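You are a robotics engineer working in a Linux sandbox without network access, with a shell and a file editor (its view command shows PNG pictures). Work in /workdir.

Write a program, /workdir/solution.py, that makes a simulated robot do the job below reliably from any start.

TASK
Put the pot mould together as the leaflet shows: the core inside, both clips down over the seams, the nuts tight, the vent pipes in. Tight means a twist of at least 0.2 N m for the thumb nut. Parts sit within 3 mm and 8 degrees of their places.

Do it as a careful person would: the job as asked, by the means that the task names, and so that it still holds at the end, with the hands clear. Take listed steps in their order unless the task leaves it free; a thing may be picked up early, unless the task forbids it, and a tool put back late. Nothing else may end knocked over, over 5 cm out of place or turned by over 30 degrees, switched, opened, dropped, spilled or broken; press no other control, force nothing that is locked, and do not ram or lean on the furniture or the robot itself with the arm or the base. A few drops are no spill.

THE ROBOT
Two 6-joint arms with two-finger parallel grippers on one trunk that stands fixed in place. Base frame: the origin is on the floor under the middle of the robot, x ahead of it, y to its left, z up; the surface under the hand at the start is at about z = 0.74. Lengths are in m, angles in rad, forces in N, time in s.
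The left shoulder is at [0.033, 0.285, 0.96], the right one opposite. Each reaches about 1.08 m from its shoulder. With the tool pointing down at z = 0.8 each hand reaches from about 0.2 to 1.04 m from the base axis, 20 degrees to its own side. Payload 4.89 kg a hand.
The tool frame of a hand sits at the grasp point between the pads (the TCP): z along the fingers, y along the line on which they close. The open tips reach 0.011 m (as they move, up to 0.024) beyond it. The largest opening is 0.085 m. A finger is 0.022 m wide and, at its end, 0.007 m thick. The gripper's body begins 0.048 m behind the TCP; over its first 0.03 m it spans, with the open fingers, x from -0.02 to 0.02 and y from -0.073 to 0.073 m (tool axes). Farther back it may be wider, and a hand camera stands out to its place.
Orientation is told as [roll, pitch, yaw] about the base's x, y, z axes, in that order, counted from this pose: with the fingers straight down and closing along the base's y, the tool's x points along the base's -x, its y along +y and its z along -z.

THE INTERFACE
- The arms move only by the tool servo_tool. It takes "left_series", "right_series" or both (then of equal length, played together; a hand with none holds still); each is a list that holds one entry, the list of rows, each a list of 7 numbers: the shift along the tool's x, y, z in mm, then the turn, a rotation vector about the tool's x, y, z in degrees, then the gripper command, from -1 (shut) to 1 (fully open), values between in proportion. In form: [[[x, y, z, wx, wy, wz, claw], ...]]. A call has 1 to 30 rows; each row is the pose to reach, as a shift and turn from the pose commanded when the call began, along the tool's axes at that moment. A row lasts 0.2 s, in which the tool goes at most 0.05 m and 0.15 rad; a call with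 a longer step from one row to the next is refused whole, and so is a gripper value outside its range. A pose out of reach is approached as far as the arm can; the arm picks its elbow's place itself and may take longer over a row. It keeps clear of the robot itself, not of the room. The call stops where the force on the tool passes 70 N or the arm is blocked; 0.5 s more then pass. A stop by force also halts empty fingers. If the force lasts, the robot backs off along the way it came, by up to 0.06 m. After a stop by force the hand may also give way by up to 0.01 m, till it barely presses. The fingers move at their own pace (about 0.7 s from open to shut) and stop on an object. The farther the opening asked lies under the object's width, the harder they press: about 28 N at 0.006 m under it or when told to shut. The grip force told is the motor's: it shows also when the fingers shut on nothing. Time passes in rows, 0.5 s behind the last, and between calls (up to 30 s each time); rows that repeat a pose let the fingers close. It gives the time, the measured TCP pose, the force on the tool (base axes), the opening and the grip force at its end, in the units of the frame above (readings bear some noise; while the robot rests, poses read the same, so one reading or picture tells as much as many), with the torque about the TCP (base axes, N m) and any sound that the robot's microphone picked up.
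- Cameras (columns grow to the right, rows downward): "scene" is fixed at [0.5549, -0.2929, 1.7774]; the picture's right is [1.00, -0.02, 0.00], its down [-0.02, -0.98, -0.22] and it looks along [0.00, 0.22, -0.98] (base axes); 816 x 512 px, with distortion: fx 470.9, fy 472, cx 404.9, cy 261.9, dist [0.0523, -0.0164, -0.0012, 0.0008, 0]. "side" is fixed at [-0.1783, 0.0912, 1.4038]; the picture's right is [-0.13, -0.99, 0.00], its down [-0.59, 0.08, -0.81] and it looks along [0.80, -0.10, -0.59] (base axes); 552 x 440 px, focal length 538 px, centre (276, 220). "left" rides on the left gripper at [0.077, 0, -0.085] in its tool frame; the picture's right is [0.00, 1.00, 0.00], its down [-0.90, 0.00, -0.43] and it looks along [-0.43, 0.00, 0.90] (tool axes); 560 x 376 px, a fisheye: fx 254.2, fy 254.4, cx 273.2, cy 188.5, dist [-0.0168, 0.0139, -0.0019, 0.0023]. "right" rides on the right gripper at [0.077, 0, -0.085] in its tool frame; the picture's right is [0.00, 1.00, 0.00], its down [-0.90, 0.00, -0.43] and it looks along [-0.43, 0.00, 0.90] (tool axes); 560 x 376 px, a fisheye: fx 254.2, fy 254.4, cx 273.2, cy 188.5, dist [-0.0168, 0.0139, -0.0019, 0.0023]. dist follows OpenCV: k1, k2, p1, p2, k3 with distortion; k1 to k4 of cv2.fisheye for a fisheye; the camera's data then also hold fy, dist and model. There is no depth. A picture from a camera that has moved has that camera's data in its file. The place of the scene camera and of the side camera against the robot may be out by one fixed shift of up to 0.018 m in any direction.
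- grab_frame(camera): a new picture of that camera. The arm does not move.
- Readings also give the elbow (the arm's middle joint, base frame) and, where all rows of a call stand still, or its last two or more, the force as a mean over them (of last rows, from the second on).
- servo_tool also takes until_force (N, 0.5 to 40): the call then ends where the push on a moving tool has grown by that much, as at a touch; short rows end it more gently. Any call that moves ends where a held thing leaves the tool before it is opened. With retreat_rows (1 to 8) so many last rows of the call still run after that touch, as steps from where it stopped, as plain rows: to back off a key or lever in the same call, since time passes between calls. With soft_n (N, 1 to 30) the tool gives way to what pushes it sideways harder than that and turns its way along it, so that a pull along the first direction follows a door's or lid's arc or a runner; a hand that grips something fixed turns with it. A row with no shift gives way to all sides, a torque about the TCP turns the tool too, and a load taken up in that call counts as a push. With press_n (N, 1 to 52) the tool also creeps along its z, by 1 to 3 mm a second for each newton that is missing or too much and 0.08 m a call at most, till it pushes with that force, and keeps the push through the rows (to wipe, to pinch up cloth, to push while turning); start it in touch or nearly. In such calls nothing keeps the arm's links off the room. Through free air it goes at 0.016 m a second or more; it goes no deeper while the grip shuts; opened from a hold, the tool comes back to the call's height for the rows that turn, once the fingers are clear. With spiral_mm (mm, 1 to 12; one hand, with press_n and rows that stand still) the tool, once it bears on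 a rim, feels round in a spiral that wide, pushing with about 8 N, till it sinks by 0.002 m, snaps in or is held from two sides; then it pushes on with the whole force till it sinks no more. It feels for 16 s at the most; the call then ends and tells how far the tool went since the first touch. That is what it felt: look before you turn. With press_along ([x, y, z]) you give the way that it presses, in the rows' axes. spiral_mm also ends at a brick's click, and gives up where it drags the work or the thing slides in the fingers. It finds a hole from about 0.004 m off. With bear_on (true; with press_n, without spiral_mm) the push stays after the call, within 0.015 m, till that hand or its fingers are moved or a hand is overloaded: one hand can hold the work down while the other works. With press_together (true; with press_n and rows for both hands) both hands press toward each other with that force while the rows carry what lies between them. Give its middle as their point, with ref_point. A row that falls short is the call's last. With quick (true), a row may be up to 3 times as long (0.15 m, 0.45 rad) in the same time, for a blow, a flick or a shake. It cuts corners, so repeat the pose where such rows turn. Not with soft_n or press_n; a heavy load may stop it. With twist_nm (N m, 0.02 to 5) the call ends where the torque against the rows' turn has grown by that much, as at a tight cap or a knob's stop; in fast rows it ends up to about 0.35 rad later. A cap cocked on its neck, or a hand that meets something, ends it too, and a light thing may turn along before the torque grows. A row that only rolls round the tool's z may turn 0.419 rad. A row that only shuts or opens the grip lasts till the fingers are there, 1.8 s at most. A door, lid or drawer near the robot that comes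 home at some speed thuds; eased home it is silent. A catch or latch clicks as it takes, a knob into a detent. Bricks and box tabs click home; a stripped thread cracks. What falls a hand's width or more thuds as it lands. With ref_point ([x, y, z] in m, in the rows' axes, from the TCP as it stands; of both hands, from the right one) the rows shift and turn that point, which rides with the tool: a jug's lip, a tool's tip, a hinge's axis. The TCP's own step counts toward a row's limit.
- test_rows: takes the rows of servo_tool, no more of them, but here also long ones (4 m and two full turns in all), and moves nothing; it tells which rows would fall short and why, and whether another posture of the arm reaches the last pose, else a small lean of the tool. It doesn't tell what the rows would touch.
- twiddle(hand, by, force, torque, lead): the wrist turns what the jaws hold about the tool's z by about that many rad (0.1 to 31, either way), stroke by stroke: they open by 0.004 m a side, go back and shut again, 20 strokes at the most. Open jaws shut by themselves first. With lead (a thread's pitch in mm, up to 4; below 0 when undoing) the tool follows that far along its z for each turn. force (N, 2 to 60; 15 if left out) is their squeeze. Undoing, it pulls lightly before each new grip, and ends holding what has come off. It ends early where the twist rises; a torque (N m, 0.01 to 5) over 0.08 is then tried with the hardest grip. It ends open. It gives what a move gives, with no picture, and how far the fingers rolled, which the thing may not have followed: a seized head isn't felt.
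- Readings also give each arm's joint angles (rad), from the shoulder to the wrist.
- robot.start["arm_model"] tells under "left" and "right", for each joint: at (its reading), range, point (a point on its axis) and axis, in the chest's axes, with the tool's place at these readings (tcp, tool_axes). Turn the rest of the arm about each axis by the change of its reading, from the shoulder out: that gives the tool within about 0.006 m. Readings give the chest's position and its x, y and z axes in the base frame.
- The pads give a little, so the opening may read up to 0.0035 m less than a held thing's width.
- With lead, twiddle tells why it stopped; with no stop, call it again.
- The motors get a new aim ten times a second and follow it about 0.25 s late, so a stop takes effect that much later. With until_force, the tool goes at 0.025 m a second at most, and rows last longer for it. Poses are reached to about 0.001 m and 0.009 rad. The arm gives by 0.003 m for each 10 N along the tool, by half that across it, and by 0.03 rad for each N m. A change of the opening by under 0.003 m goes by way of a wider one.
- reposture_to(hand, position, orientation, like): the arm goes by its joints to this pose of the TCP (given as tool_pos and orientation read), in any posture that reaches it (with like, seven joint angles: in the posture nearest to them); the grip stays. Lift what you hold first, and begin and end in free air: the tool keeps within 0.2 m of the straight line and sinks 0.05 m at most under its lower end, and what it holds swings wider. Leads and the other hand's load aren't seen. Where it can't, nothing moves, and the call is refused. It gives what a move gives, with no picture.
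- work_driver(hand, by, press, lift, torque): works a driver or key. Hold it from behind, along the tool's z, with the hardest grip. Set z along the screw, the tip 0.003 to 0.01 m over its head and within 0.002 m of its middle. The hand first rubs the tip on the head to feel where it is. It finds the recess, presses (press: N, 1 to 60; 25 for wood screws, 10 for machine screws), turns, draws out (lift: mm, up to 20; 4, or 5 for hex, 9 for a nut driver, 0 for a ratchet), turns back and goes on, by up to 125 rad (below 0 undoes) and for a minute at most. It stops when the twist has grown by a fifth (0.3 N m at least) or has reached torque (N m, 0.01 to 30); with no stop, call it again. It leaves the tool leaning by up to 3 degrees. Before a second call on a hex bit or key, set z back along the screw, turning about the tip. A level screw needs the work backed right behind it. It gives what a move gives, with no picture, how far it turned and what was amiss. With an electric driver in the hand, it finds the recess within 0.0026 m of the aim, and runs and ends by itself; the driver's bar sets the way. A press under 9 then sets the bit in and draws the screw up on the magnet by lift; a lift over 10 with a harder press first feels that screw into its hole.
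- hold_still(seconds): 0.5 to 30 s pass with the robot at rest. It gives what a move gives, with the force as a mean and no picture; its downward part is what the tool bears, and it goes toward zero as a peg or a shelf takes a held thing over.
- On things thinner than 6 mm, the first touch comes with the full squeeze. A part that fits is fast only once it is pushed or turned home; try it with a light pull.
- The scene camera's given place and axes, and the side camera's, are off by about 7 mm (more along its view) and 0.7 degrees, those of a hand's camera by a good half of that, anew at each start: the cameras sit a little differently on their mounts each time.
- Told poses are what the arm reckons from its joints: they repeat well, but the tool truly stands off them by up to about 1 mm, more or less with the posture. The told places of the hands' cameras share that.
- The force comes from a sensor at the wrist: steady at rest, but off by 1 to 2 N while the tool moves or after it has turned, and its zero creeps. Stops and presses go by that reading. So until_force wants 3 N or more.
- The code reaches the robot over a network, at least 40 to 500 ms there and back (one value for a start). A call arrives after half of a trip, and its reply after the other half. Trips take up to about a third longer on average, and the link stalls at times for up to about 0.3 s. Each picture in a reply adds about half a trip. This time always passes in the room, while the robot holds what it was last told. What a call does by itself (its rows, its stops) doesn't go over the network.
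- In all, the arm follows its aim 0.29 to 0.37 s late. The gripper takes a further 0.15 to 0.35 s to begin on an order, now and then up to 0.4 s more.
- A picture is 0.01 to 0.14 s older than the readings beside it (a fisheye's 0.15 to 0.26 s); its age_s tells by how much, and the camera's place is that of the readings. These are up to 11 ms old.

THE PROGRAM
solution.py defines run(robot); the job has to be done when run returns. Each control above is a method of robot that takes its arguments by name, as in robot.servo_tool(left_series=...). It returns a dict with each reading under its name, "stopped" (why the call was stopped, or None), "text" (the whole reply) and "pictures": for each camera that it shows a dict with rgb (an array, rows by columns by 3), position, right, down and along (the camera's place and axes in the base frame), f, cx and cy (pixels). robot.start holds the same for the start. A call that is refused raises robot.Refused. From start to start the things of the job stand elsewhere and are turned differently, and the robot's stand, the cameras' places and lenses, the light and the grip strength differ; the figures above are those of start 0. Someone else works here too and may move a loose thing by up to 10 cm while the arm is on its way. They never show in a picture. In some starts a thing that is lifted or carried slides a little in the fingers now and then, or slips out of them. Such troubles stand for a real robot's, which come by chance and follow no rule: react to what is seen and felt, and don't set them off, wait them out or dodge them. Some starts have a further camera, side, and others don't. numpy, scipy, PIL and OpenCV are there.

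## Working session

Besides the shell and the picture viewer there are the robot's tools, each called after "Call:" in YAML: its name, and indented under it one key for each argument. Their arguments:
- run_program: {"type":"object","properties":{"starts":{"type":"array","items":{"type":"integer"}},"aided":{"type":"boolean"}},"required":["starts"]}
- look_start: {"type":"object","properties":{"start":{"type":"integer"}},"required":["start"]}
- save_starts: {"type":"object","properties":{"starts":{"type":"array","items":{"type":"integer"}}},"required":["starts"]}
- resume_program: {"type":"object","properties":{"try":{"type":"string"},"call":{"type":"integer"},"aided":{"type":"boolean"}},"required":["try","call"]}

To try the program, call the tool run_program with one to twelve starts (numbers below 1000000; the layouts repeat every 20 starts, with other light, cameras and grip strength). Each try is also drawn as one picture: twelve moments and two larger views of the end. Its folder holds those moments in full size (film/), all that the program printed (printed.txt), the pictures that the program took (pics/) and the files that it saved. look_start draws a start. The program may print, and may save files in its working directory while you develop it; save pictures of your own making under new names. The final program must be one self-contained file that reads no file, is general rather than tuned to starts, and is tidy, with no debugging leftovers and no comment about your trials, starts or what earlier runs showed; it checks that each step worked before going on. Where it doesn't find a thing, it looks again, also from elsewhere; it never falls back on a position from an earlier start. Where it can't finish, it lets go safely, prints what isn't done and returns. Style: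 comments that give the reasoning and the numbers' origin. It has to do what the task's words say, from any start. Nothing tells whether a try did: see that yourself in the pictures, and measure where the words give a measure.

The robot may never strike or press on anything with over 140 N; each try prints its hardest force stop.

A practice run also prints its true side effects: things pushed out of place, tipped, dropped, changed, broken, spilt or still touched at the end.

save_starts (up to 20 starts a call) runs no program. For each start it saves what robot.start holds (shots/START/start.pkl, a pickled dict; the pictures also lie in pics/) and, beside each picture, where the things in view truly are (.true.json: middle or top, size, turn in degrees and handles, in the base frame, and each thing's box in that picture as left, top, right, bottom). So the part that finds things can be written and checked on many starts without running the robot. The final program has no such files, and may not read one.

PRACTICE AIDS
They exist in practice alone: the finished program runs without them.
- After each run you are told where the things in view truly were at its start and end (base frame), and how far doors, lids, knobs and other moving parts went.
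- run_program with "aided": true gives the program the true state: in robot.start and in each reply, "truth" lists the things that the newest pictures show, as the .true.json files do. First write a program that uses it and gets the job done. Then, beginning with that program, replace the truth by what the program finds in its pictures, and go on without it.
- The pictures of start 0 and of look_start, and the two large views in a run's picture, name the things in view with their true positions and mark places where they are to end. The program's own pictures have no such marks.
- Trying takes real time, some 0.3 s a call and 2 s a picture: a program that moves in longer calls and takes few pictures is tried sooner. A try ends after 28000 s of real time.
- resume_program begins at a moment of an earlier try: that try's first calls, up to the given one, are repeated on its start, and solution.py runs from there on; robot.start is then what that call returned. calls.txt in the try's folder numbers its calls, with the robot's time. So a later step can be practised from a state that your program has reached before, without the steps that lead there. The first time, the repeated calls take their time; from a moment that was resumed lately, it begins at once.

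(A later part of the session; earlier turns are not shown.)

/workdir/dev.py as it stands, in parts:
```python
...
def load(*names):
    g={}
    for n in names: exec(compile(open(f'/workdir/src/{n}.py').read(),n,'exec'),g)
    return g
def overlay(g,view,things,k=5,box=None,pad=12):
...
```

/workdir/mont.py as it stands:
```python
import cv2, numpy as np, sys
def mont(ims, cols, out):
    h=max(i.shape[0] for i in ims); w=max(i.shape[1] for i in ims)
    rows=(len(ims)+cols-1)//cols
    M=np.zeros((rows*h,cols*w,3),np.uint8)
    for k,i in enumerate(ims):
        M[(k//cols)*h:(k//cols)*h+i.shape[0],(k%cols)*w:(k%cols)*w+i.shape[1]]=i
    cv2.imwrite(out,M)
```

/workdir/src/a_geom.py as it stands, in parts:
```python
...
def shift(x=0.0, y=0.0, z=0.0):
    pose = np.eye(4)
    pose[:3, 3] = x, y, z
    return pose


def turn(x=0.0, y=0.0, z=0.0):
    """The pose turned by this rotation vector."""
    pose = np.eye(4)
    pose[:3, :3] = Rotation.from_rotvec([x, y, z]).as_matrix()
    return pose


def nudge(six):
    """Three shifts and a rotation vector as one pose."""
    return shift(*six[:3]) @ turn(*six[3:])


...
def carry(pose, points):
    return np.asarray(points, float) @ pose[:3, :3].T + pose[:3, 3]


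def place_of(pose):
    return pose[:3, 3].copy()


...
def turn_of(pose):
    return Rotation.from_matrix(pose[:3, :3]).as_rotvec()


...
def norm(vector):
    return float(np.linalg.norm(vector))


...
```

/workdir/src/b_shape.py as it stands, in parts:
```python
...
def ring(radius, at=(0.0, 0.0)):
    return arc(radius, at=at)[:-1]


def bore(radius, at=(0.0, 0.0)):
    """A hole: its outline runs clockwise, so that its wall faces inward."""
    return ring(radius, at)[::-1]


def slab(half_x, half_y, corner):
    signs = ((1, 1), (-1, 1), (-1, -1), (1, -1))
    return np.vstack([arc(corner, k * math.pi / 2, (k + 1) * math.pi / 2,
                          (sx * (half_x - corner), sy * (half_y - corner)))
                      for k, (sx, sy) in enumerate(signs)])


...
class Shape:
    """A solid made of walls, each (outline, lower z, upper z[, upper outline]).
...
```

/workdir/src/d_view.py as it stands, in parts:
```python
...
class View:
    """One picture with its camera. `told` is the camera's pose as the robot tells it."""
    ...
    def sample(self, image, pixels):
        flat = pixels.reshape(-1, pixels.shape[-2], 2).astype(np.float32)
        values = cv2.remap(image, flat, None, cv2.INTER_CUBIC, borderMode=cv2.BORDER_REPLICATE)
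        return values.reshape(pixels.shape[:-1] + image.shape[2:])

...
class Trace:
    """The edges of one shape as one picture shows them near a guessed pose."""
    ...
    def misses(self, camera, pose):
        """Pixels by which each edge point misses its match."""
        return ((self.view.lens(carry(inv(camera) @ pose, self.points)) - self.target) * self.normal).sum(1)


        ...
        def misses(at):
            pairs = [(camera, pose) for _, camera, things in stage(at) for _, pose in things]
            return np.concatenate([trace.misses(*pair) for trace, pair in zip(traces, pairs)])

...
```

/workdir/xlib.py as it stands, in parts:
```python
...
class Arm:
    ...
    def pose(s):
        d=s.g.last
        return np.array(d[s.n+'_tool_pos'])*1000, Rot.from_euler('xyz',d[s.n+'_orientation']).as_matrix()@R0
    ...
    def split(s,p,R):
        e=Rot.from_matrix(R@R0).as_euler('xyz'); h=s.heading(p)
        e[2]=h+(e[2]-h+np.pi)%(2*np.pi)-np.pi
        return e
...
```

View /workdir/v/a.png

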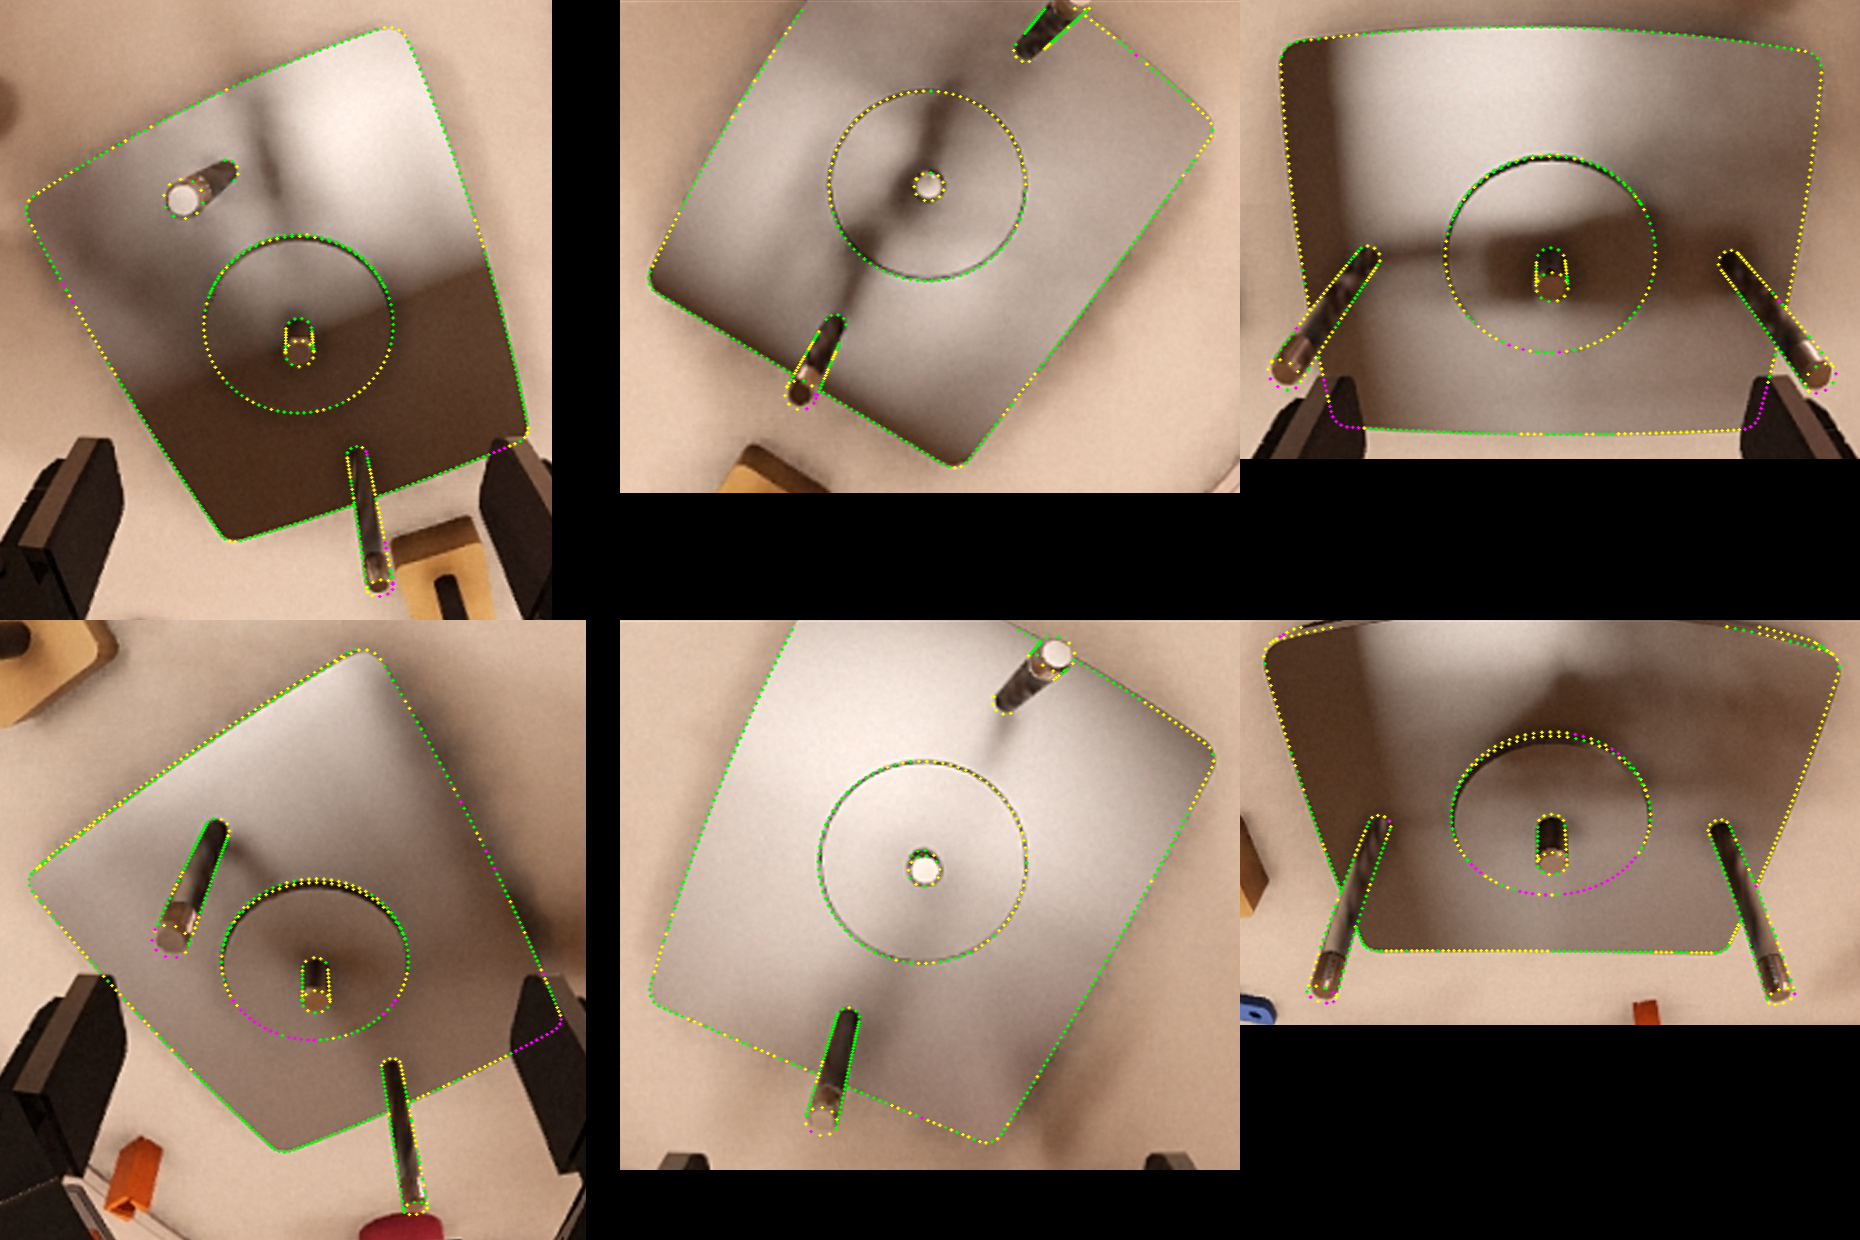

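View /workdir/v/b.png

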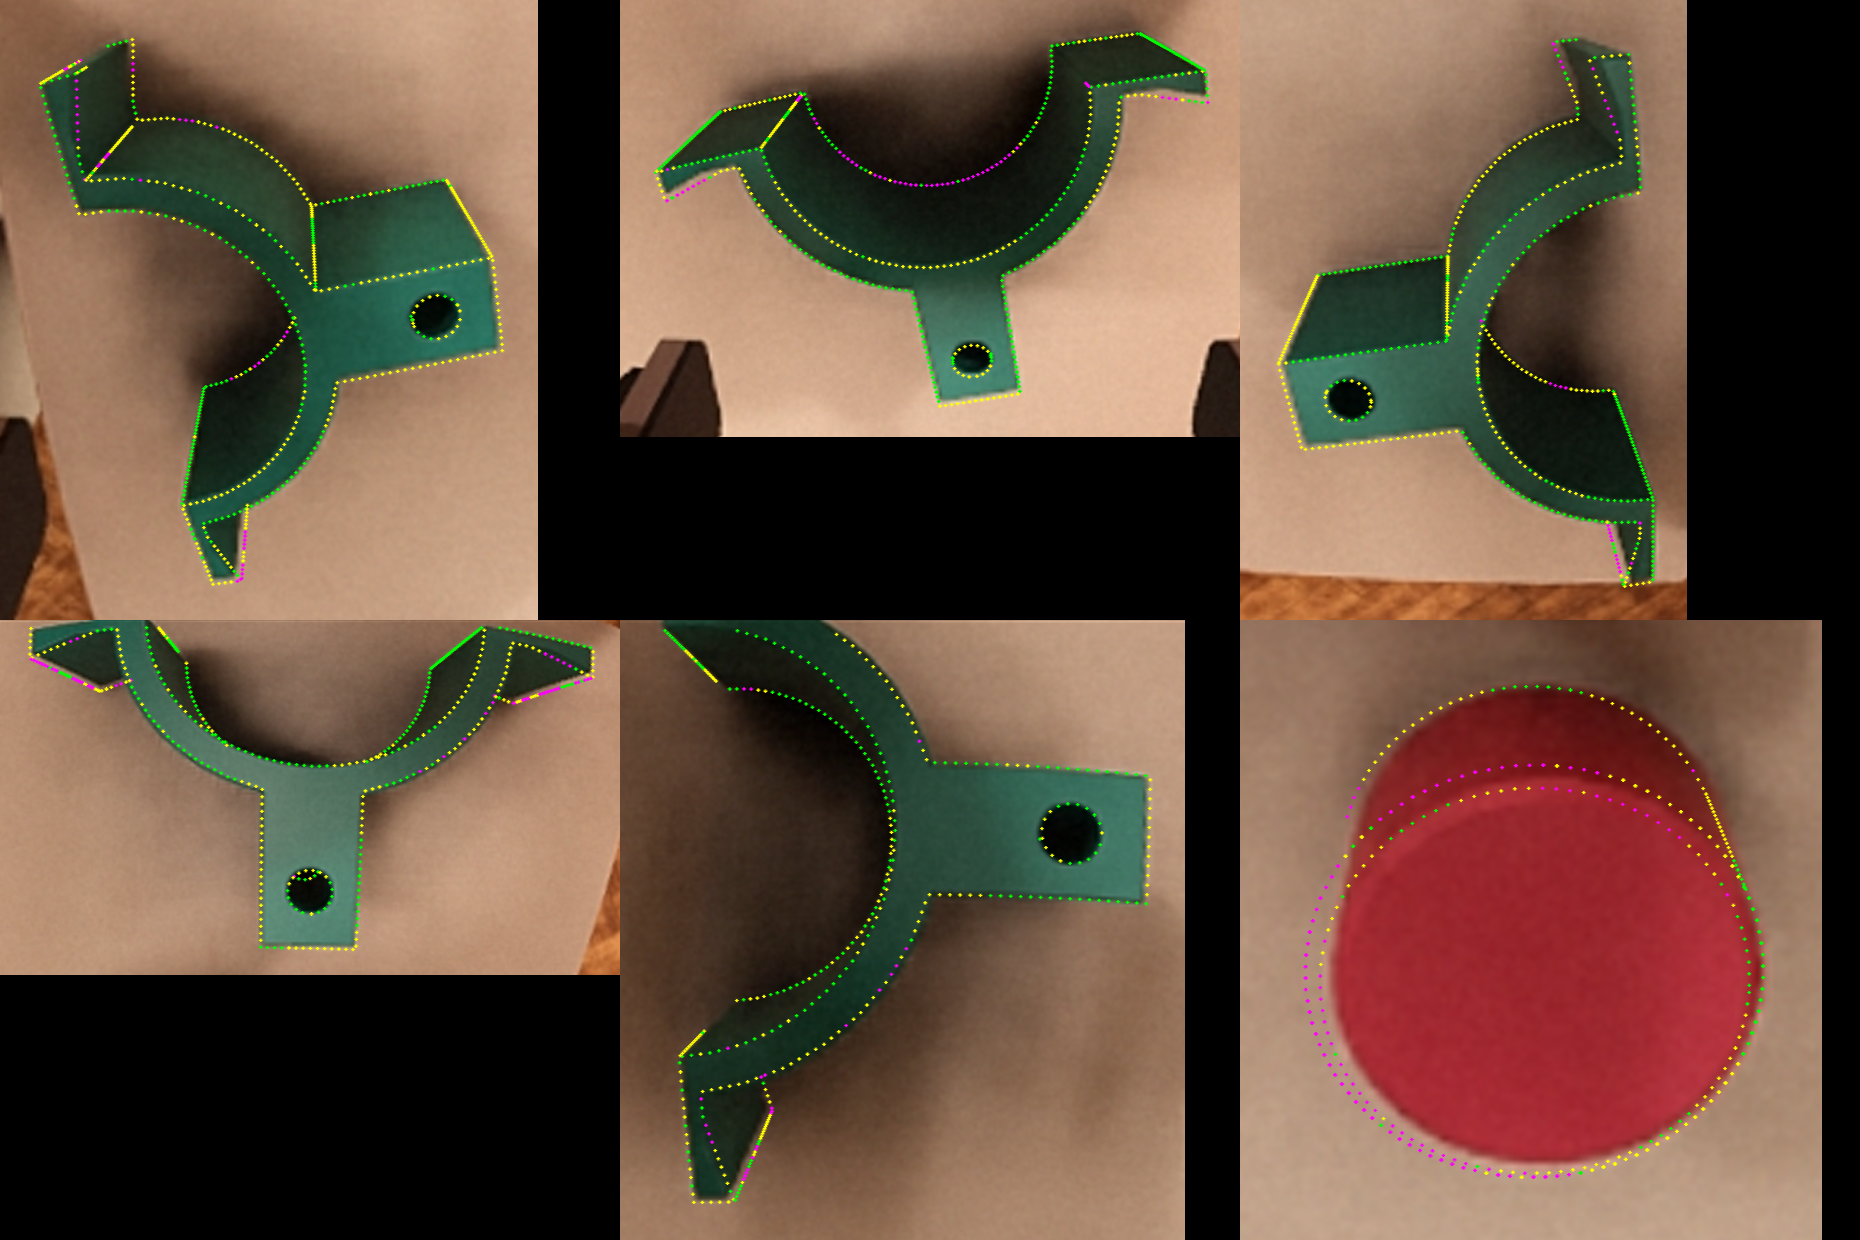

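```bash
cd /workdir; cat > dimfit.py <<'E'
from dev import *
import numpy as np, math
g=load('a_geom','b_shape','d_view'); globals().update(g)
np.set_printoptions(precision=2,suppress=True,linewidth=160)
def corners(walls):
    out=[]
    for outline,z0,z1,*up in walls:
        top=up[0] if up else outline
        out+= [np.c_[outline,np.full(len(outline),z0)],np.c_[top,np.full(len(top),z1)]]
    return np.vstack(out)
def segs(walls):
    S=[];o=0
    for w in walls:
        n=len(w[0]); i=np.arange(n)
        S+=[np.c_[o+i,o+(i+1)%n],np.c_[o+n+i,o+n+(i+1)%n],np.c_[o+i,o+n+i]]; o+=2*n
    return np.vstack(S)
def dimfit(models,insts,obs,hands,iters=(4,3,2,2,1.5,1.5),viewsig=(0.3,0.002),fixed={}):
    """models: name->(fn,dict dims); insts: list of [model,pose,sigma6]; obs: list of (view,hand,[inst])"""
    keys=[(m,k) for m in models for k in models[m][1] if k not in fixed.get(m,())]
    nv=len(obs); dv=[np.eye(4) for _ in obs]; accv=np.zeros((nv,6)); bias=0.
    N=len(keys)+6*len(insts)+12+6*nv+1
    acci=np.zeros((len(insts),6))
    for reach in iters:
        sh={m:Shape(*f(**d)) for m,(f,d) in models.items()}
        H=np.zeros((N,N)); b=np.zeros(N); allr=[]
        for vi,(v,h,ii) in enumerate(obs):
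            v.pose=v.told@hands[h]@nudge(accv[vi])
            for i in ii:
                m,P,_=insts[i]; P=P@nudge(acci[i]); f,d=models[m]
                t=Trace(v,sh[m],P,[(sh[insts[j][0]],insts[j][1]@nudge(acci[j])) for j in ii if j!=i],reach)
                if not len(t.points): continue
                C=corners(f(**d)); S=segs(f(**d)); A=C[S[:,0]];D=C[S[:,1]]-A
                tt=np.clip(((t.points[:,None]-A)*D).sum(2)/np.maximum((D*D).sum(1),1e-9),0,1)
                k=np.linalg.norm(A+tt[...,None]*D-t.points[:,None],axis=2).argmin(1); tt=tt[np.arange(len(k)),k][:,None]
                r0=t.misses(v.pose,P); J=np.zeros((len(r0),N)); p0=t.points
                for ki,(mm,kk) in enumerate(keys):
                    if mm!=m: continue
                    C2=corners(f(**{**d,kk:d[kk]+1e-4}))-C
                    t.points=p0+C2[S[k,0]]*(1-tt)+C2[S[k,1]]*tt
                    J[:,ki]=(t.misses(v.pose,P)-r0)/1e-4
                t.points=p0
                for a in range(6):
                    e=np.zeros(6); e[a]=1e-5
                    J[:,len(keys)+6*i+a]=(t.misses(v.pose,P@nudge(e))-r0)/1e-5
                    c=(t.misses(v.pose@nudge(e),P)-r0)/1e-5
                    J[:,len(keys)+6*len(insts)+6*(h=='right')+a]=c
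                    J[:,len(keys)+6*len(insts)+12+6*vi+a]=c
                lum=v.sample(v.smooth,np.stack([t.target-1.2*t.normal,t.target+1.2*t.normal],1)).mean(2)
                con=(lum[:,1]-lum[:,0])/(lum.sum(1)+1)
                J[:,-1]=con; r0=r0+bias*con
                w=t.weight/(1+(r0/(reach/2.5))**2)**2/0.5
                H+=J.T@(J*w[:,None]); b+=J.T@(r0*w); allr.append(r0[t.weight>0.5])
        sig=np.r_[np.full(len(keys),1.),np.concatenate([s for _,_,s in insts]),[5,5,5,.01,.01,.01]*2,([viewsig[0]]*3+[viewsig[1]]*3)*nv,1]
        cur=np.r_[np.zeros(len(keys)),acci.ravel(),np.zeros(12),accv.ravel(),0]
        dx=-np.linalg.solve(H+np.diag(1/sig**2),b+cur/sig**2)
        for ki,(m,k) in enumerate(keys): models[m][1][k]+=dx[ki]
        o=len(keys); acci+=dx[o:o+6*len(insts)].reshape(-1,6); o+=6*len(insts)
        hands['left']=hands['left']@nudge(dx[o:o+6]); hands['right']=hands['right']@nudge(dx[o+6:o+12]); accv+=dx[o+12:-1].reshape(-1,6); bias+=dx[-1]
    r=np.concatenate(allr); print('mad px',np.median(np.abs(r))*1.48,'bias',bias)
    for m,(f,d) in models.items(): print(m,{k:round(float(v),2) for k,v in d.items()})
    for h in hands: print(h,place_of(hands[h]),turn_of(hands[h])*1000)
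    for i,a in zip(insts,acci): print(i[0],a[:3],np.degrees(a[3:])); i[1]=i[1]@nudge(a)
    for vi,(v,h,ii) in enumerate(obs):
        v.pose=v.told@hands[h]@nudge(accv[vi]); c=place_of(insts[ii[0]][1])+[0,0,20]
        print(vi,insts[ii[0]][0],'shift at object',carry(v.pose@inv(v.told@hands[h]),c)-c,accv[vi,3:]*1000)
    return {m:Shape(*f(**d)) for m,(f,d) in models.items()}
def arcn(r,a,b,n): 
    t=np.linspace(a,b,n); return np.c_[np.cos(t),np.sin(t)]*r
def half(ri,ro,lug,lw,tip,t0,t1,gap,root,h,hr,hx):
    a=math.asin(lw/ro); b=math.acos(t0/ro)
    up=np.vstack([[[lug,lw]],arcn(ro,a,b,12),[[t0,root],[t1,tip],[gap,tip]]])
    return [(np.vstack([up,arcn(ri,math.acos(gap/ri),-math.acos(gap/ri),30),up[::-1]*(1,-1)]),0,h),(bore(hr,(hx,0)),0,h)]
def base(a,b,c,t,sr,sh,pr,ph,r1,r2,z2,top,sx,pt,pz):
    w=[(slab(a,b,c),0,t),(ring(sr),t,sh),(ring(pr),sh,pz),(ring(pr),pz,ph,ring(pt))]
    for s in (1,-1): w+=[(ring(r1,(s*sx,0)),t,z2),(ring(r1,(s*sx,0)),z2,top,ring(r2,(s*sx,0)))]
    return w
def core(r0,r1,z1,r2,h): return [(ring(r0),0,z1,ring(r1)),(ring(r1),z1,h,ring(r2))]
def clip(w,d,back,m,j,h,c):
    o=lambda e:np.array([[w,-d],[w,d],[-w,d],[-w,-d],[-m-e,-d],[-j-e,d-back+e],[j+e,d-back+e],[m+e,-d]])
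    return [(o(c),0,3,o(0)),(o(0),3,h-3),(o(0),h-3,h,o(c))]
def nut(r,h,z,rc,hr): return [(ring(rc),0,z),(ring(r),z,h),(bore(hr),0,h)]
def plate(r,t,e,ew,c,fo,fi,h,hr,hx,vr,vy):
    a=math.asin(ew/r)
    q=np.vstack([arcn(c,0,math.pi/2,6)+(e-c,ew-c),arcn(r,a,math.pi-a,26),arcn(c,math.pi/2,math.pi,6)+(c-e,ew-c)])
    return [(np.vstack([q,-q]),0,t),(ring(fo),t,h),(bore(fi),h-3,h)]+[(bore(hr,(s*hx,0)),0,t) for s in (1,-1)]+[(bore(vr,(0,s*vy)),0,t) for s in (1,-1)]
def rack(a,b,c,t,r,x,h):
    return [(slab(a,b,c),0,t)]+[(ring(r,(s*x,0)),t,h) for s in (1,-1)]
if __name__=='__main__':
    L2=pickle.load(open('runs/002_start2/log.pkl','rb')); L3=pickle.load(open('runs/003_start2/log.pkl','rb')); L4=pickle.load(open('runs/004_start2/log.pkl','rb'))
    models=dict(half=(half,dict(ri=34.,ro=40.,lug=72.,lw=10.,tip=59.,t0=3.,t1=5.5,gap=0.01,root=46.,h=50.,hr=4.6,hx=60.)),
      base=(base,dict(a=85.,b=72.,c=6.,t=12.,sr=33.5,sh=15.,pr=4.,ph=35.,r1=3.9,r2=3.,z2=81.,top=83.,sx=60.,pt=3.,pz=33.)),
      core=(core,dict(r0=27.,r1=25.5,z1=36.,r2=24.,h=38.)),
      clip=(clip,dict(w=11.,d=7.5,back=4.,m=3.5,j=6.5,h=40.,c=1.2)),
      nut=(nut,dict(r=13.3,h=15.,z=5.,rc=9.,hr=4.2)),
      plate=(plate,dict(r=41.,t=5.,e=73.,ew=12.,c=5.,fo=18.,fi=16.,h=30.,hr=4.6,hx=60.,vr=3.3,vy=29.)),
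      rack=(rack,dict(a=50.,b=22.,c=5.,t=20.,r=6.,x=28.,h=65.)))
    P=lambda x,y,a:shift(x,y,740)@turn(z=np.radians(a))
    S=np.array([2,2,.2,1e-3,1e-3,.03])
    insts=[['base',P(459,-28,-91),S],['half',P(326,279,11)@shift(-36),S],['core',P(528,184,0),S],['clip',P(605,31,-168),S],['clip',P(325,73,9),S],['nut',P(372,112,0),S],['plate',P(590,-282,76),S],['rack',P(471,-205,-94),S]]
    obs=[]
    for L,tag,i in ((L2,'mould base',0),(L3,'base',0),(L2,'mould half',1),(L3[:8],'half',1),(L2,'mould core',2),(L2,'seam clip',3),(L4,'clip',4),(L2,'thumb nut',5),(L2,'pouring plate',6),(L2,'pipe rack',7)):
        obs+=[(View(e['pic']),e['hand'],[i]) for e in L if e['tag']==tag]
    x=pickle.load(open('x1.pkl','rb'))
    hands=dict(left=nudge(x[:6]),right=np.eye(4))
    vr=[o for o in obs if o[1]=='right']
    shp={m:Shape(*f(**d)) for m,(f,d) in models.items()}
    xr,q,n=fit(lambda x:[(v,v.told@nudge(x),[(shp[insts[i[0]][0]],insts[i[0]][1])]) for v,h,i in vr],[4,4,4,.01,.01,.01],(14,12,10,8,6,4,3,2)); hands['right']=nudge(xr)
    sh=dimfit(models,insts,obs,hands,iters=(4,3,3,2,2,1.5,1.5,1.5,1.5),fixed=dict(half=('gap',),clip=('h',),nut=('h',),core=('h',),plate=('h',)))
    pickle.dump((hands,insts),open('cal2.pkl','wb'))
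    ov=lambda k:overlay(g,obs[k][0],[(sh[insts[i][0]],insts[i][1]) for i in obs[k][2]],box=460)
    mont([ov(k) for k in (5,10,12,14,17,18,20,21,23,26,27,30)],4,'v/a.png')
E
time python3 dimfit.py
```

```text
mad px 0.26920905161196923 bias -0.10440200096447533
half {'ri': 33.91, 'ro': 40.53, 'lug': 71.32, 'lw': 9.92, 'tip': 58.51, 't0': 2.78, 't1': 5.58, 'gap': 0.01, 'root': 48.99, 'h': 49.66, 'hr': 4.7, 'hx': 59.49}
base {'a': 84.88, 'b': 71.83, 'c': 7.91, 't': 12.48, 'sr': 33.84, 'sh': 14.7, 'pr': 4.64, 'ph': 34.38, 'r1': 3.89, 'r2': 2.95, 'z2': 79.67, 'top': 81.59, 'sx': 60.15, 'pt': 3.79, 'pz': 32.11}
core {'r0': 26.95, 'r1': 25.49, 'z1': 35.26, 'r2': 23.76, 'h': 38.0}
clip {'w': 10.77, 'd': 7.23, 'back': 3.99, 'm': 3.88, 'j': 7.11, 'h': 40.0, 'c': 1.45}
nut {'r': 12.84, 'h': 15.0, 'z': 5.42, 'rc': 9.0, 'hr': 4.26}
plate {'r': 42.47, 't': 7.36, 'e': 74.14, 'ew': 13.17, 'c': 6.5, 'fo': 19.23, 'fi': 16.62, 'h': 30.0, 'hr': 4.74, 'hx': 60.96, 'vr': 3.43, 'vy': 30.44}
rack {'a': 50.57, 'b': 22.32, 'c': 5.79, 't': 20.05, 'r': 5.8, 'x': 28.35, 'h': 64.7}
left [-3.59  2.96  5.33] [-9.01  6.35 -4.03]
right [-2.72 -4.34 -0.01] [  1.94   5.06 -12.78]
base [ 0.07 -0.96  0.27] [-0.03  0.01  0.51]
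half [-0.4   0.7  -0.05] [-0.02 -0.   -0.34]
core [-0.34  0.47  0.06] [ 0.    0.01 -0.62]
clip [ 0.92 -0.71 -0.14] [ 0.  -0.   0.1]
clip [-0.99  0.16  0.08] [ 0.01 -0.01 -0.15]
nut [-0.4  -0.52 -0.09] [-0.   -0.    0.19]
plate [0.8  0.74 0.02] [-0.02 -0.02 -0.21]
rack [-0.48 -0.9  -0.02] [-0.    0.02  0.31]
0 base shift at object [0.06 0.25 0.26] [ 1.35 -0.25  0.24]
1 base shift at object [-0.1  -0.01 -0.6 ] [ 0.52 -0.33  0.39]
2 base shift at object [-0.   -0.47  0.12] [ 2.1   0.22 -0.4 ]
3 base shift at object [0.32 0.25 0.12] [ 0.5   0.39 -0.25]
4 base shift at object [ 0.18  0.12 -0.14] [0.93 0.5  0.14]
5 base shift at object [-0.13  0.1  -0.41] [ 0.46 -0.29 -1.77]
6 base shift at object [-0.19 -0.4  -0.31] [ 1.39 -0.01  0.41]
7 base shift at object [ 0.17 -0.16 -0.02] [0.52 0.04 0.02]
8 base shift at object [-0.48 -0.09 -0.18] [-0.5  -0.35 -0.41]
9 half shift at object [-0.05 -0.15  0.25] [-0.28 -0.48  0.74]
10 half shift at object [ 0.25 -0.09  0.01] [-1.09 -0.1  -0.32]
11 half shift at object [ 0.23  0.16 -0.06] [-0.43  0.19  0.  ]
12 half shift at object [-0.36  0.11 -0.01] [ 0.78 -0.18  0.52]
13 half shift at object [-0.19  0.06  0.07] [ 0.58 -0.24 -0.37]
14 core shift at object [-0.04 -0.18  0.06] [-0.91 -0.07  0.02]
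15 core shift at object [ 0.16 -0.02 -0.08] [-0.48 -0.19 -0.13]
16 core shift at object [-0.08  0.14  0.06] [-0.86  0.13 -0.09]
17 clip shift at object [-0.11 -0.22  0.11] [-0.86  0.05  0.63]
18 clip shift at object [ 0.14 -0.02  0.08] [-0.36  0.26 -0.28]
19 clip shift at object [0.04 0.35 0.29] [-1.41  0.03  0.6 ]
20 clip shift at object [ 0.08 -0.05 -0.01] [ 0.17 -0.78 -0.08]
21 clip shift at object [ 0.04  0.03 -0.07] [0.29 0.56 0.07]
22 clip shift at object [-0.11 -0.1  -0.09] [0.4  0.65 0.23]
23 nut shift at object [-0.02 -0.24  0.14] [-0.91 -0.03  0.07]
24 nut shift at object [ 0.2  -0.05  0.15] [-0.8  -0.2  -0.02]
25 nut shift at object [-0.14  0.29  0.08] [-1.1   0.48  0.05]
26 plate shift at object [ 0.02 -0.08 -0.18] [-0.46 -0.15 -0.6 ]
27 plate shift at object [-0.   -0.04  0.24] [-0.24 -0.4   0.65]
28 plate shift at object [-0.1  -0.1  -0.07] [ 0.29  0.66 -0.28]
29 rack shift at object [-0.01 -0.14  0.02] [-0.31  0.21  0.81]
30 rack shift at object [-0.02  0.    0.09] [ 0.03 -0.27 -0.68]
31 rack shift at object [ 0.09 -0.09 -0.1 ] [ 0.67 -0.06  0.12]
real	0m27.770s
user	0m36.550s
sys	0m5.669s
```

View /workdir/v/a.png

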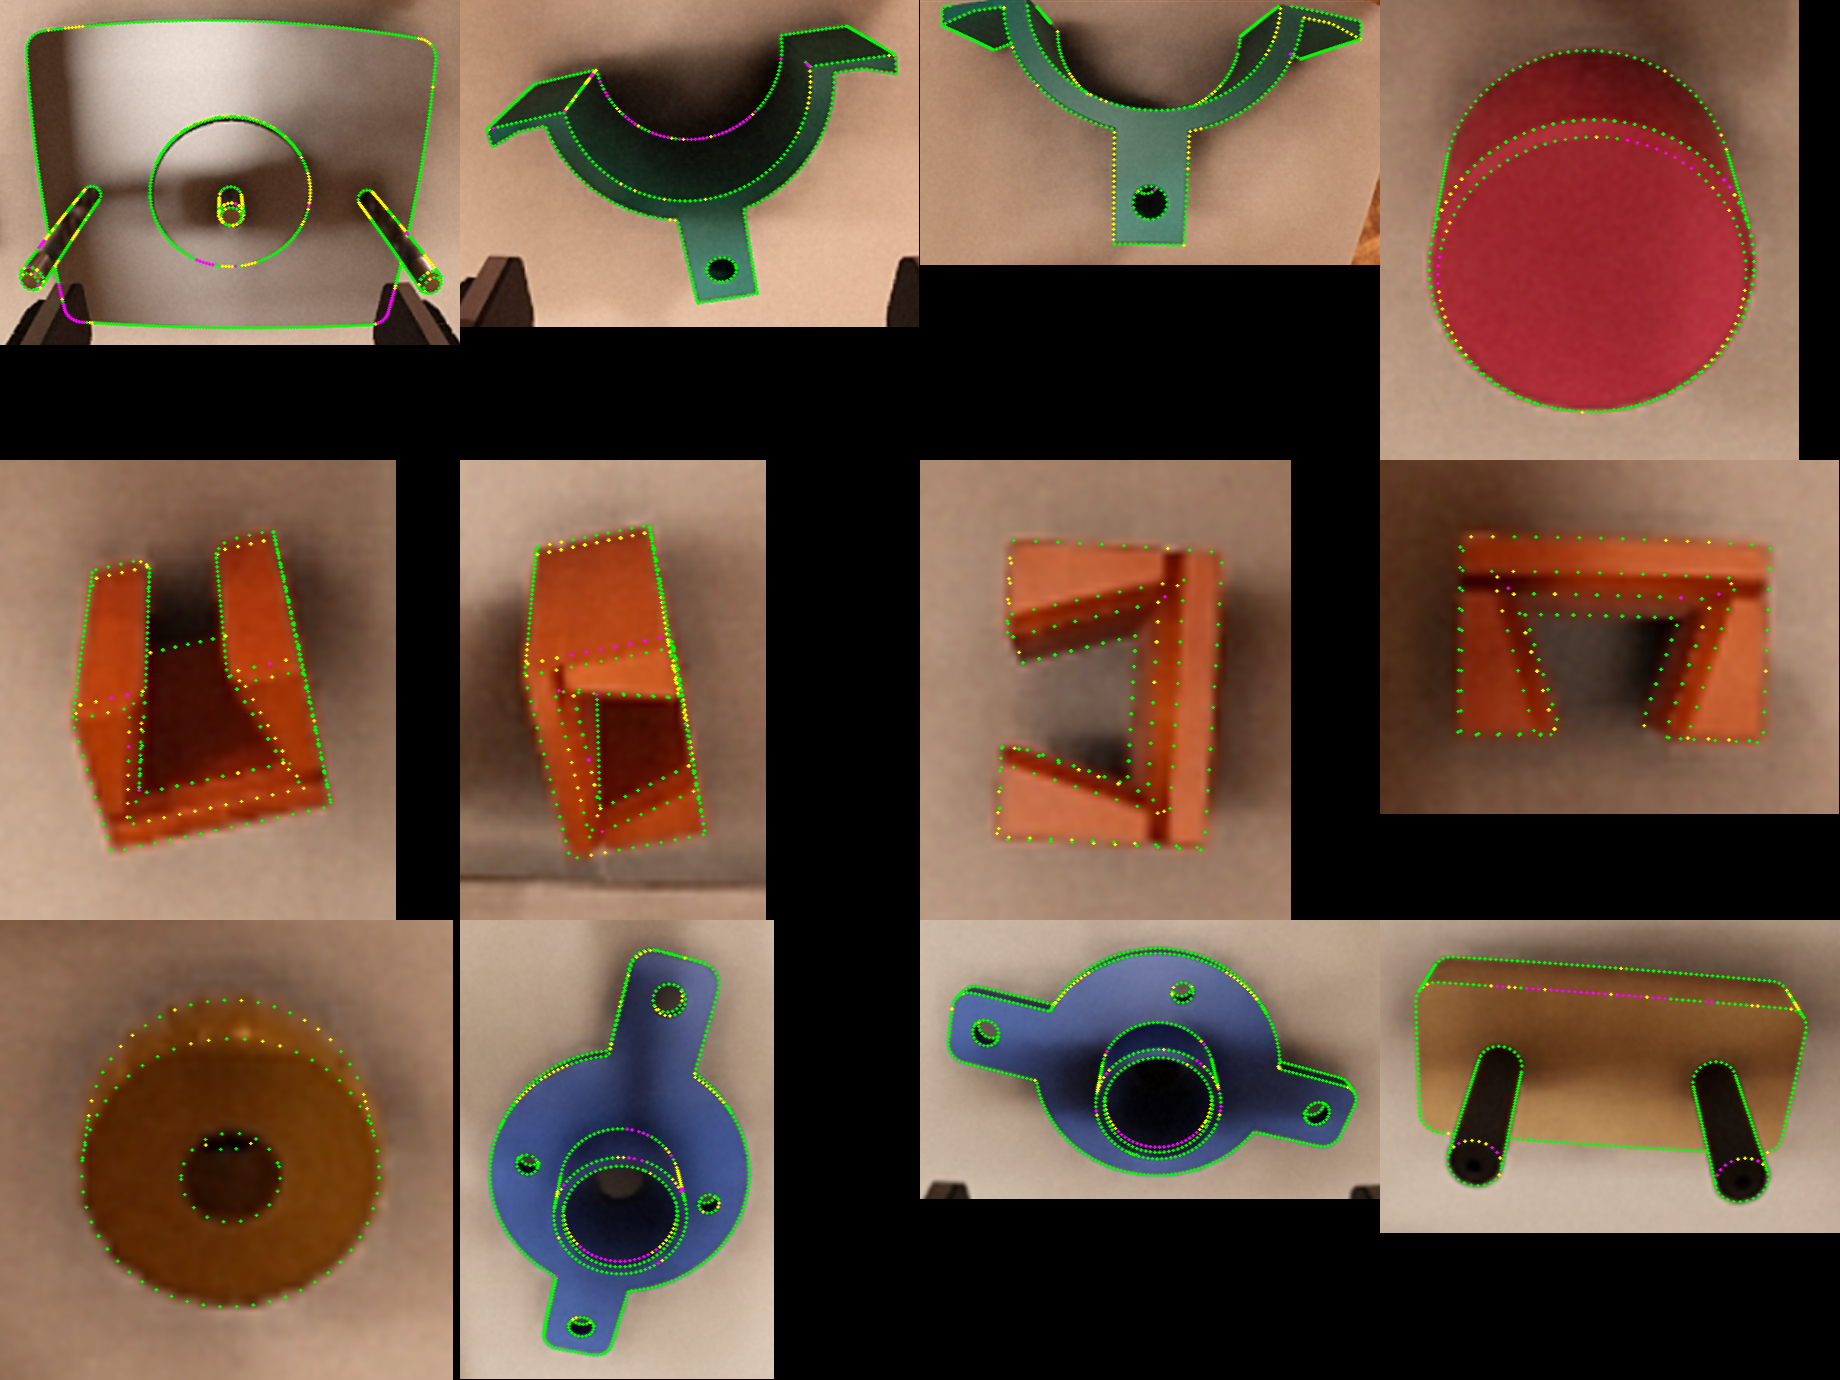

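```bash
cd /workdir; sed -i "s/fixed=dict(half=('gap',),clip=('h',),nut=('h',),core=('h',),plate=('h',))/fixed=dict(half=('gap','lug','tip','hx','h'),base=('a','b','sx'),clip=('h',),nut=('h',),core=('h',),plate=('h','e','hx'),rack=('a','h','t'))/" dimfit.py; sed -i 's/t0=3.,t1=5.5,gap=0.01,root=46./t0=3.,t1=5.8,gap=0.01,root=49./; s/r=41.,t=5.,e=73.,ew=12.,c=5.,fo=18.,fi=16./r=41.5,t=6.5,e=73.,ew=13.,c=6.,fo=19.,fi=16./; s/c=6.,t=12./c=8.,t=12./' dimfit.py; python3 dimfit.py | head -32
```

```text
mad px 0.2811162060529551 bias -0.15557591988589584
half {'ri': 34.21, 'ro': 40.9, 'lug': 72.0, 'lw': 10.0, 'tip': 59.0, 't0': 2.84, 't1': 5.68, 'gap': 0.01, 'root': 49.23, 'h': 50.0, 'hr': 4.76, 'hx': 60.0}
base {'a': 85.0, 'b': 72.0, 'c': 8.09, 't': 13.29, 'sr': 33.88, 'sh': 15.6, 'pr': 4.68, 'ph': 35.38, 'r1': 3.88, 'r2': 2.96, 'z2': 80.85, 'top': 82.72, 'sx': 60.0, 'pt': 3.78, 'pz': 33.17}
core {'r0': 27.16, 'r1': 25.62, 'z1': 35.27, 'r2': 23.87, 'h': 38.0}
clip {'w': 10.85, 'd': 7.32, 'back': 4.1, 'm': 3.92, 'j': 7.13, 'h': 40.0, 'c': 1.48}
nut {'r': 12.93, 'h': 15.0, 'z': 5.39, 'rc': 9.0, 'hr': 4.31}
plate {'r': 41.85, 't': 7.47, 'e': 73.0, 'ew': 12.98, 'c': 6.23, 'fo': 18.94, 'fi': 16.36, 'h': 30.0, 'hr': 4.72, 'hx': 60.0, 'vr': 3.4, 'vy': 29.99}
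rack {'a': 50.0, 'b': 22.08, 'c': 5.67, 't': 20.0, 'r': 5.72, 'x': 27.99, 'h': 65.0}
left [-3.63  3.4   4.37] [-7.68  6.66 -4.71]
right [-2.31 -3.43  2.22] [ 6.18  3.13 -9.43]
base [ 0.07 -1.12  0.16] [-0.04  0.02  0.57]
half [-0.7   0.72 -0.31] [-0.03  0.01 -0.3 ]
core [-0.28  0.47  0.12] [ 0.    0.01 -0.61]
clip [ 0.85 -0.69 -0.07] [0.  0.  0.1]
clip [-1.04  0.21  0.14] [ 0.01 -0.    0.04]
nut [-0.34 -0.5  -0.02] [-0.   -0.    0.37]
plate [0.77 0.75 0.2 ] [-0.01 -0.02 -0.43]
rack [-0.48 -0.9  -0.2 ] [0.01 0.02 0.09]
0 base shift at object [-0.13  0.06  0.39] [ 0.91 -0.62 -0.04]
1 base shift at object [ 0.1  -0.05 -0.66] [-0.03 -0.21  0.01]
2 base shift at object [-0.13 -0.28  0.26] [ 1.46  0.61 -0.45]
3 base shift at object [0.08 0.1  0.16] [ 0.44 -0.02 -0.33]
4 base shift at object [ 0.21 -0.07 -0.15] [ 0.28  0.45 -0.01]
5 base shift at object [-0.11  0.09 -0.45] [ 0.71 -0.25 -1.69]
6 base shift at object [-0.26 -0.31 -0.21] [ 1.66 -0.47  0.88]
7 base shift at object [-0.12  0.04 -0.02] [ 0.01  0.52 -0.29]
8 base shift at object [ 0.04 -0.07 -0.1 ] [-0.7  -0.44 -0.11]
9 half shift at object [-0.03  0.28  0.4 ] [ 0.16 -0.67  0.88]
10 half shift at object [-0.08 -0.08  0.16] [-0.81  0.05 -0.36]
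11 half shift at object [ 0.29 -0.13  0.1 ] [-0.42  0.28  0.25]
12 half shift at object [-0.1   0.23 -0.02] [-0.17  0.21  0.51]
13 half shift at object [-0.1  -0.12  0.12] [-0.13  0.02 -0.31]
```

```bash
cd /workdir; cat > src/c_models.py <<'E'
def half_outline():
    side = np.vstack([[[72, 10]], arc(41, math.asin(10 / 41), math.acos(2.9 / 41)),
                      [[2.9, 49], [5.8, 59], [0, 59]]])
    return np.vstack([side, arc(34.3, math.pi / 2, -math.pi / 2), side[::-1] * (1, -1)])


def clip_outline(lead_in):
    jaw = np.array([[7.1 + lead_in, 3.3 + lead_in], [3.9 + lead_in, -7.4], [11, -7.4], [11, 7.4]])
    return np.vstack([jaw, jaw[::-1] * (-1, 1)])


def plate_outline():
    reach = math.asin(13 / 41.8)
    side = np.vstack([arc(6, 0, math.pi / 2, (67, 7)), arc(41.8, reach, math.pi - reach),
                      arc(6, math.pi / 2, math.pi, (-67, 7))])
    return np.vstack([side, -side])


# Sizes in mm, measured by fitting these shapes to close-ups. Each part's origin is on its
# underside: the halves' on the pot's axis, the others' in their middle.
STUDS = ((60, 0), (-60, 0))
VENTS = ((0, 30), (0, -30))
BASE = Shape((slab(85, 72, 8), 0, 13), (ring(33.9), 13, 15.5), (ring(4.7), 15.5, 35, ring(4.3)),
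             *((ring(3.9, at), 13, 80.7) for at in STUDS),
             *((ring(3.9, at), 80.7, 82.7, ring(3, at)) for at in STUDS), spacing=2)
CORE = Shape((ring(27.1), 0, 35.2, ring(25.6)), (ring(25.6), 35.2, 38, ring(23.9)))
HALF = Shape((half_outline(), 0, 50), (bore(4.75, STUDS[0]), 0, 50))
CLIP = Shape((clip_outline(1.5), 0, 3, clip_outline(0)), (clip_outline(0), 3, 37),
             (clip_outline(0), 37, 40, clip_outline(1.5)), spacing=1)
PLATE = Shape((plate_outline(), 0, 7.5), (ring(19), 7.5, 30), (bore(16.4), 20, 30),
              *((bore(4.7, at), 0, 7.5) for at in STUDS), *((bore(3.4, at), 0, 7.5) for at in VENTS))
NUT = Shape((ring(9), 0, 5.4), (ring(13), 5.4, 15), (bore(4.3), 0, 15), spacing=1)
PIPE = Shape((ring(2.2), 0, 8, ring(3)), (ring(5.8), 8, 53), spacing=1)
RACK = Shape((slab(50, 22, 6), 0, 20))


E
cat > m2.py <<'E'
from dev import *
g=load('a_geom','b_shape','c_models','d_view'); globals().update(g)
np.set_printoptions(precision=2,suppress=True,linewidth=160)
L=pickle.load(open('runs/004_start2/log.pkl','rb'))
hands,insts=pickle.load(open('cal2.pkl','rb'))
def T(e):
    P=np.eye(4); P[:3,3],P[:3,:3]=e['pose']; return P
def fingers(w):
    tip=23.5-(w/85)**2*12.5
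    b=lambda x,y0,y1:np.array([[x,y0],[x,y1],[-x,y1],[-x,y0]],float)
    walls=[]
    for s in (1,-1):
        y=sorted((s*(w/2-0.3),s*(w/2+9))); walls.append((b(12,*y),tip-40,tip+1))
    S=[Shape(wl,spacing=50) for wl in walls]
    for s in (1,-1):
        y=sorted((s*(w/2-3),s*70)); S.append(Shape((b(20,*y),-70,tip-37),spacing=50))
    return S
P=lambda x,y,a,z=740:shift(x,y,z)@turn(z=np.radians(a))
ims=[]
for tag,sh,P0 in (('clip',CLIP,P(324,73,9)),('core',CORE,P(527.6,184.5,0)),('nut',NUT,P(371.6,111.5,0)),('half',HALF,P(325.4,279.7,10.7)@shift(-36)),('pipe',PIPE,P(472.4,-177.8,0,752)),('plate',PLATE,P(590.8,-281.3,75.6))):
    E={e['tag'].split()[-1]:e for e in L if e['tag'].startswith(tag+' ')}
    H=None
    for k in ('pre','shut','held'):
        e=E[k]; v=View(e['pic'],hands[e['hand']]); cam=v.pose
        v.screens=[(s,T(e)) for s in fingers(e['last'][e['hand']+'_gripper_width']*1000)]
        if k!='held':
            f=lambda x:P0@nudge([x[0],x[1],0,0,0,x[2]])
            x,q,n=fit(lambda x:[(v,cam,[(sh,f(x))])],[2,2,.03]); P0=f(x); H=inv(T(e))@P0
            print(tag,k,x,round(q,2),n,place_of(H))
        if k!='pre':
            f=lambda x:T(e)@nudge(x)@H
            x,q,n=fit(lambda x:[(v,cam,[(sh,f(x))])],[4,.3,4,.005,.05,.02],(8,6,4,3,2,1.5,1.5))
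            print('   free',k,x[:3],np.degrees(x[3:]),round(q,2),'foot',place_of(nudge(x)@H)-place_of(H))
            if k=='shut': ims.append(overlay(g,v,[(sh,f(x))],box=460))
    eu=[e for e in L if e['tag']==tag+' under']
    for e in eu[:1]:
        o='left' if e['hand']=='right' else 'right'; d=e['last']
        To=shift(*np.array(d[o+'_tool_pos'])*1000); To[:3,:3]=Rotation.from_euler('xyz',d[o+'_orientation']).as_matrix()@np.diag([-1,1,-1])
        v=View(e['pic'],hands[e['hand']]); cam=v.pose
        f=lambda x:To@nudge(x)@H
        x,q,n=fit(lambda x:[(v,cam,[(sh,f(x))])],[4,2,4,.02,.05,.02],(12,8,6,4,3,2,1.5,1.5))
        print('   under',x[:3],np.degrees(x[3:]),round(q,2))
        ims.append(overlay(g,v,[(sh,f(x))],box=460))
mont(ims,4,'v/a.png')
E
python3 m2.py
```

```text
clip pre [ 0.13  0.31 -0.  ] 0.7 475 [-0.43  0.73 32.3 ]
clip shut [ 0.41 -0.07  0.  ] 0.59 344 [-0.35  0.23 32.2 ]
   free shut [-1.12  0.02  1.14] [-0.17  1.08  0.07] 0.66 foot [-0.51  0.12  1.14]
   free held [-1.4   0.51  1.36] [-0.28  0.99  0.02] 0.7 foot [-0.85  0.67  1.36]
   under [  1.97 -10.84  20.02] [ 8.02 -3.22  0.18] 0.45
core pre [ 0.17 -0.17 -0.  ] 0.58 332 [-0.07  0.59 30.1 ]
core shut [-0.14 -0.46 -0.01] 0.55 332 [-0.02 -0.07 30.3 ]
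   free shut [-0.3  -0.02  0.15] [0.05 0.85 0.1 ] 0.72 foot [ 0.14 -0.04  0.14]
   free held [-0.4  -0.05  0.08] [-0.01  0.8   0.01] 0.76 foot [ 0.02 -0.05  0.08]
   under [0.59 0.03 3.67] [0.09 0.15 0.09] 0.82
nut pre [ 0.06  0.2  -0.  ] 0.83 169 [ 0.49 -0.32 25.4 ]
nut shut [ 0.05  0.33 -0.  ] 0.78 167 [ 0.38  0.01 25.4 ]
   free shut [ 0.01 -0.03 -0.32] [-0.03  1.11  0.14] 0.81 foot [ 0.5  -0.01 -0.33]
   free held [ 4.72  0.15 -7.42] [-0.04 -3.46 -0.04] 0.42 foot [ 3.19  0.17 -7.44]
   under [  0.76   6.77 -14.56] [-0.4  -0.76 -0.01] 0.31
half pre [-0.27 -0.33  0.  ] 0.85 514 [58.57  0.62 37.8 ]
half shut [-0.16 -0.2   0.  ] 0.84 469 [58.46  0.38 37.92]
   free shut [-0.07  0.    0.33] [-0.01  0.21  0.  ] 0.85 foot [0.07 0.01 0.11]
   free held [-0.19  0.2   0.28] [ 0.04  0.17 -0.  ] 0.9 foot [-0.09  0.18  0.11]
   under [ 0.07 -0.16 -1.76] [0.68 1.07 0.42] 0.68
pipe pre [-0.15  1.32  0.  ] 0.74 153 [-0.62 -0.44 45.8 ]
pipe shut [-0.88  0.03  0.  ] 0.47 82 [-0.75  0.65 45.9 ]
   free shut [-1.2   0.19  1.24] [ 0.02  0.67 -0.07] 0.5 foot [-0.66  0.18  1.24]
   free held [ 0.57 -0.39 -0.61] [ 0.23  2.12 -0.  ] 0.3 foot [ 2.27 -0.57 -0.61]
   under [-0.53  5.38  4.87] [ 1.51  2.63 -0.05] 0.33
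plate pre [-0.01  1.29  0.  ] 0.82 616 [-2.02 -0.84 29.09]
plate shut [0.2  0.94 0.01] 0.79 562 [-1.86  0.78 31.1 ]
   free shut [ 0.02  0.   -0.05] [0.   0.04 0.  ] 0.79 foot [ 0.04 -0.   -0.05]
   free held [-0.12 -0.03 -0.11] [ 0.06 -0.06  0.07] 0.77 foot [-0.16 -0.06 -0.11]
   under [ 1.49 -0.41  0.42] [0.03 0.25 0.17] 0.92
```

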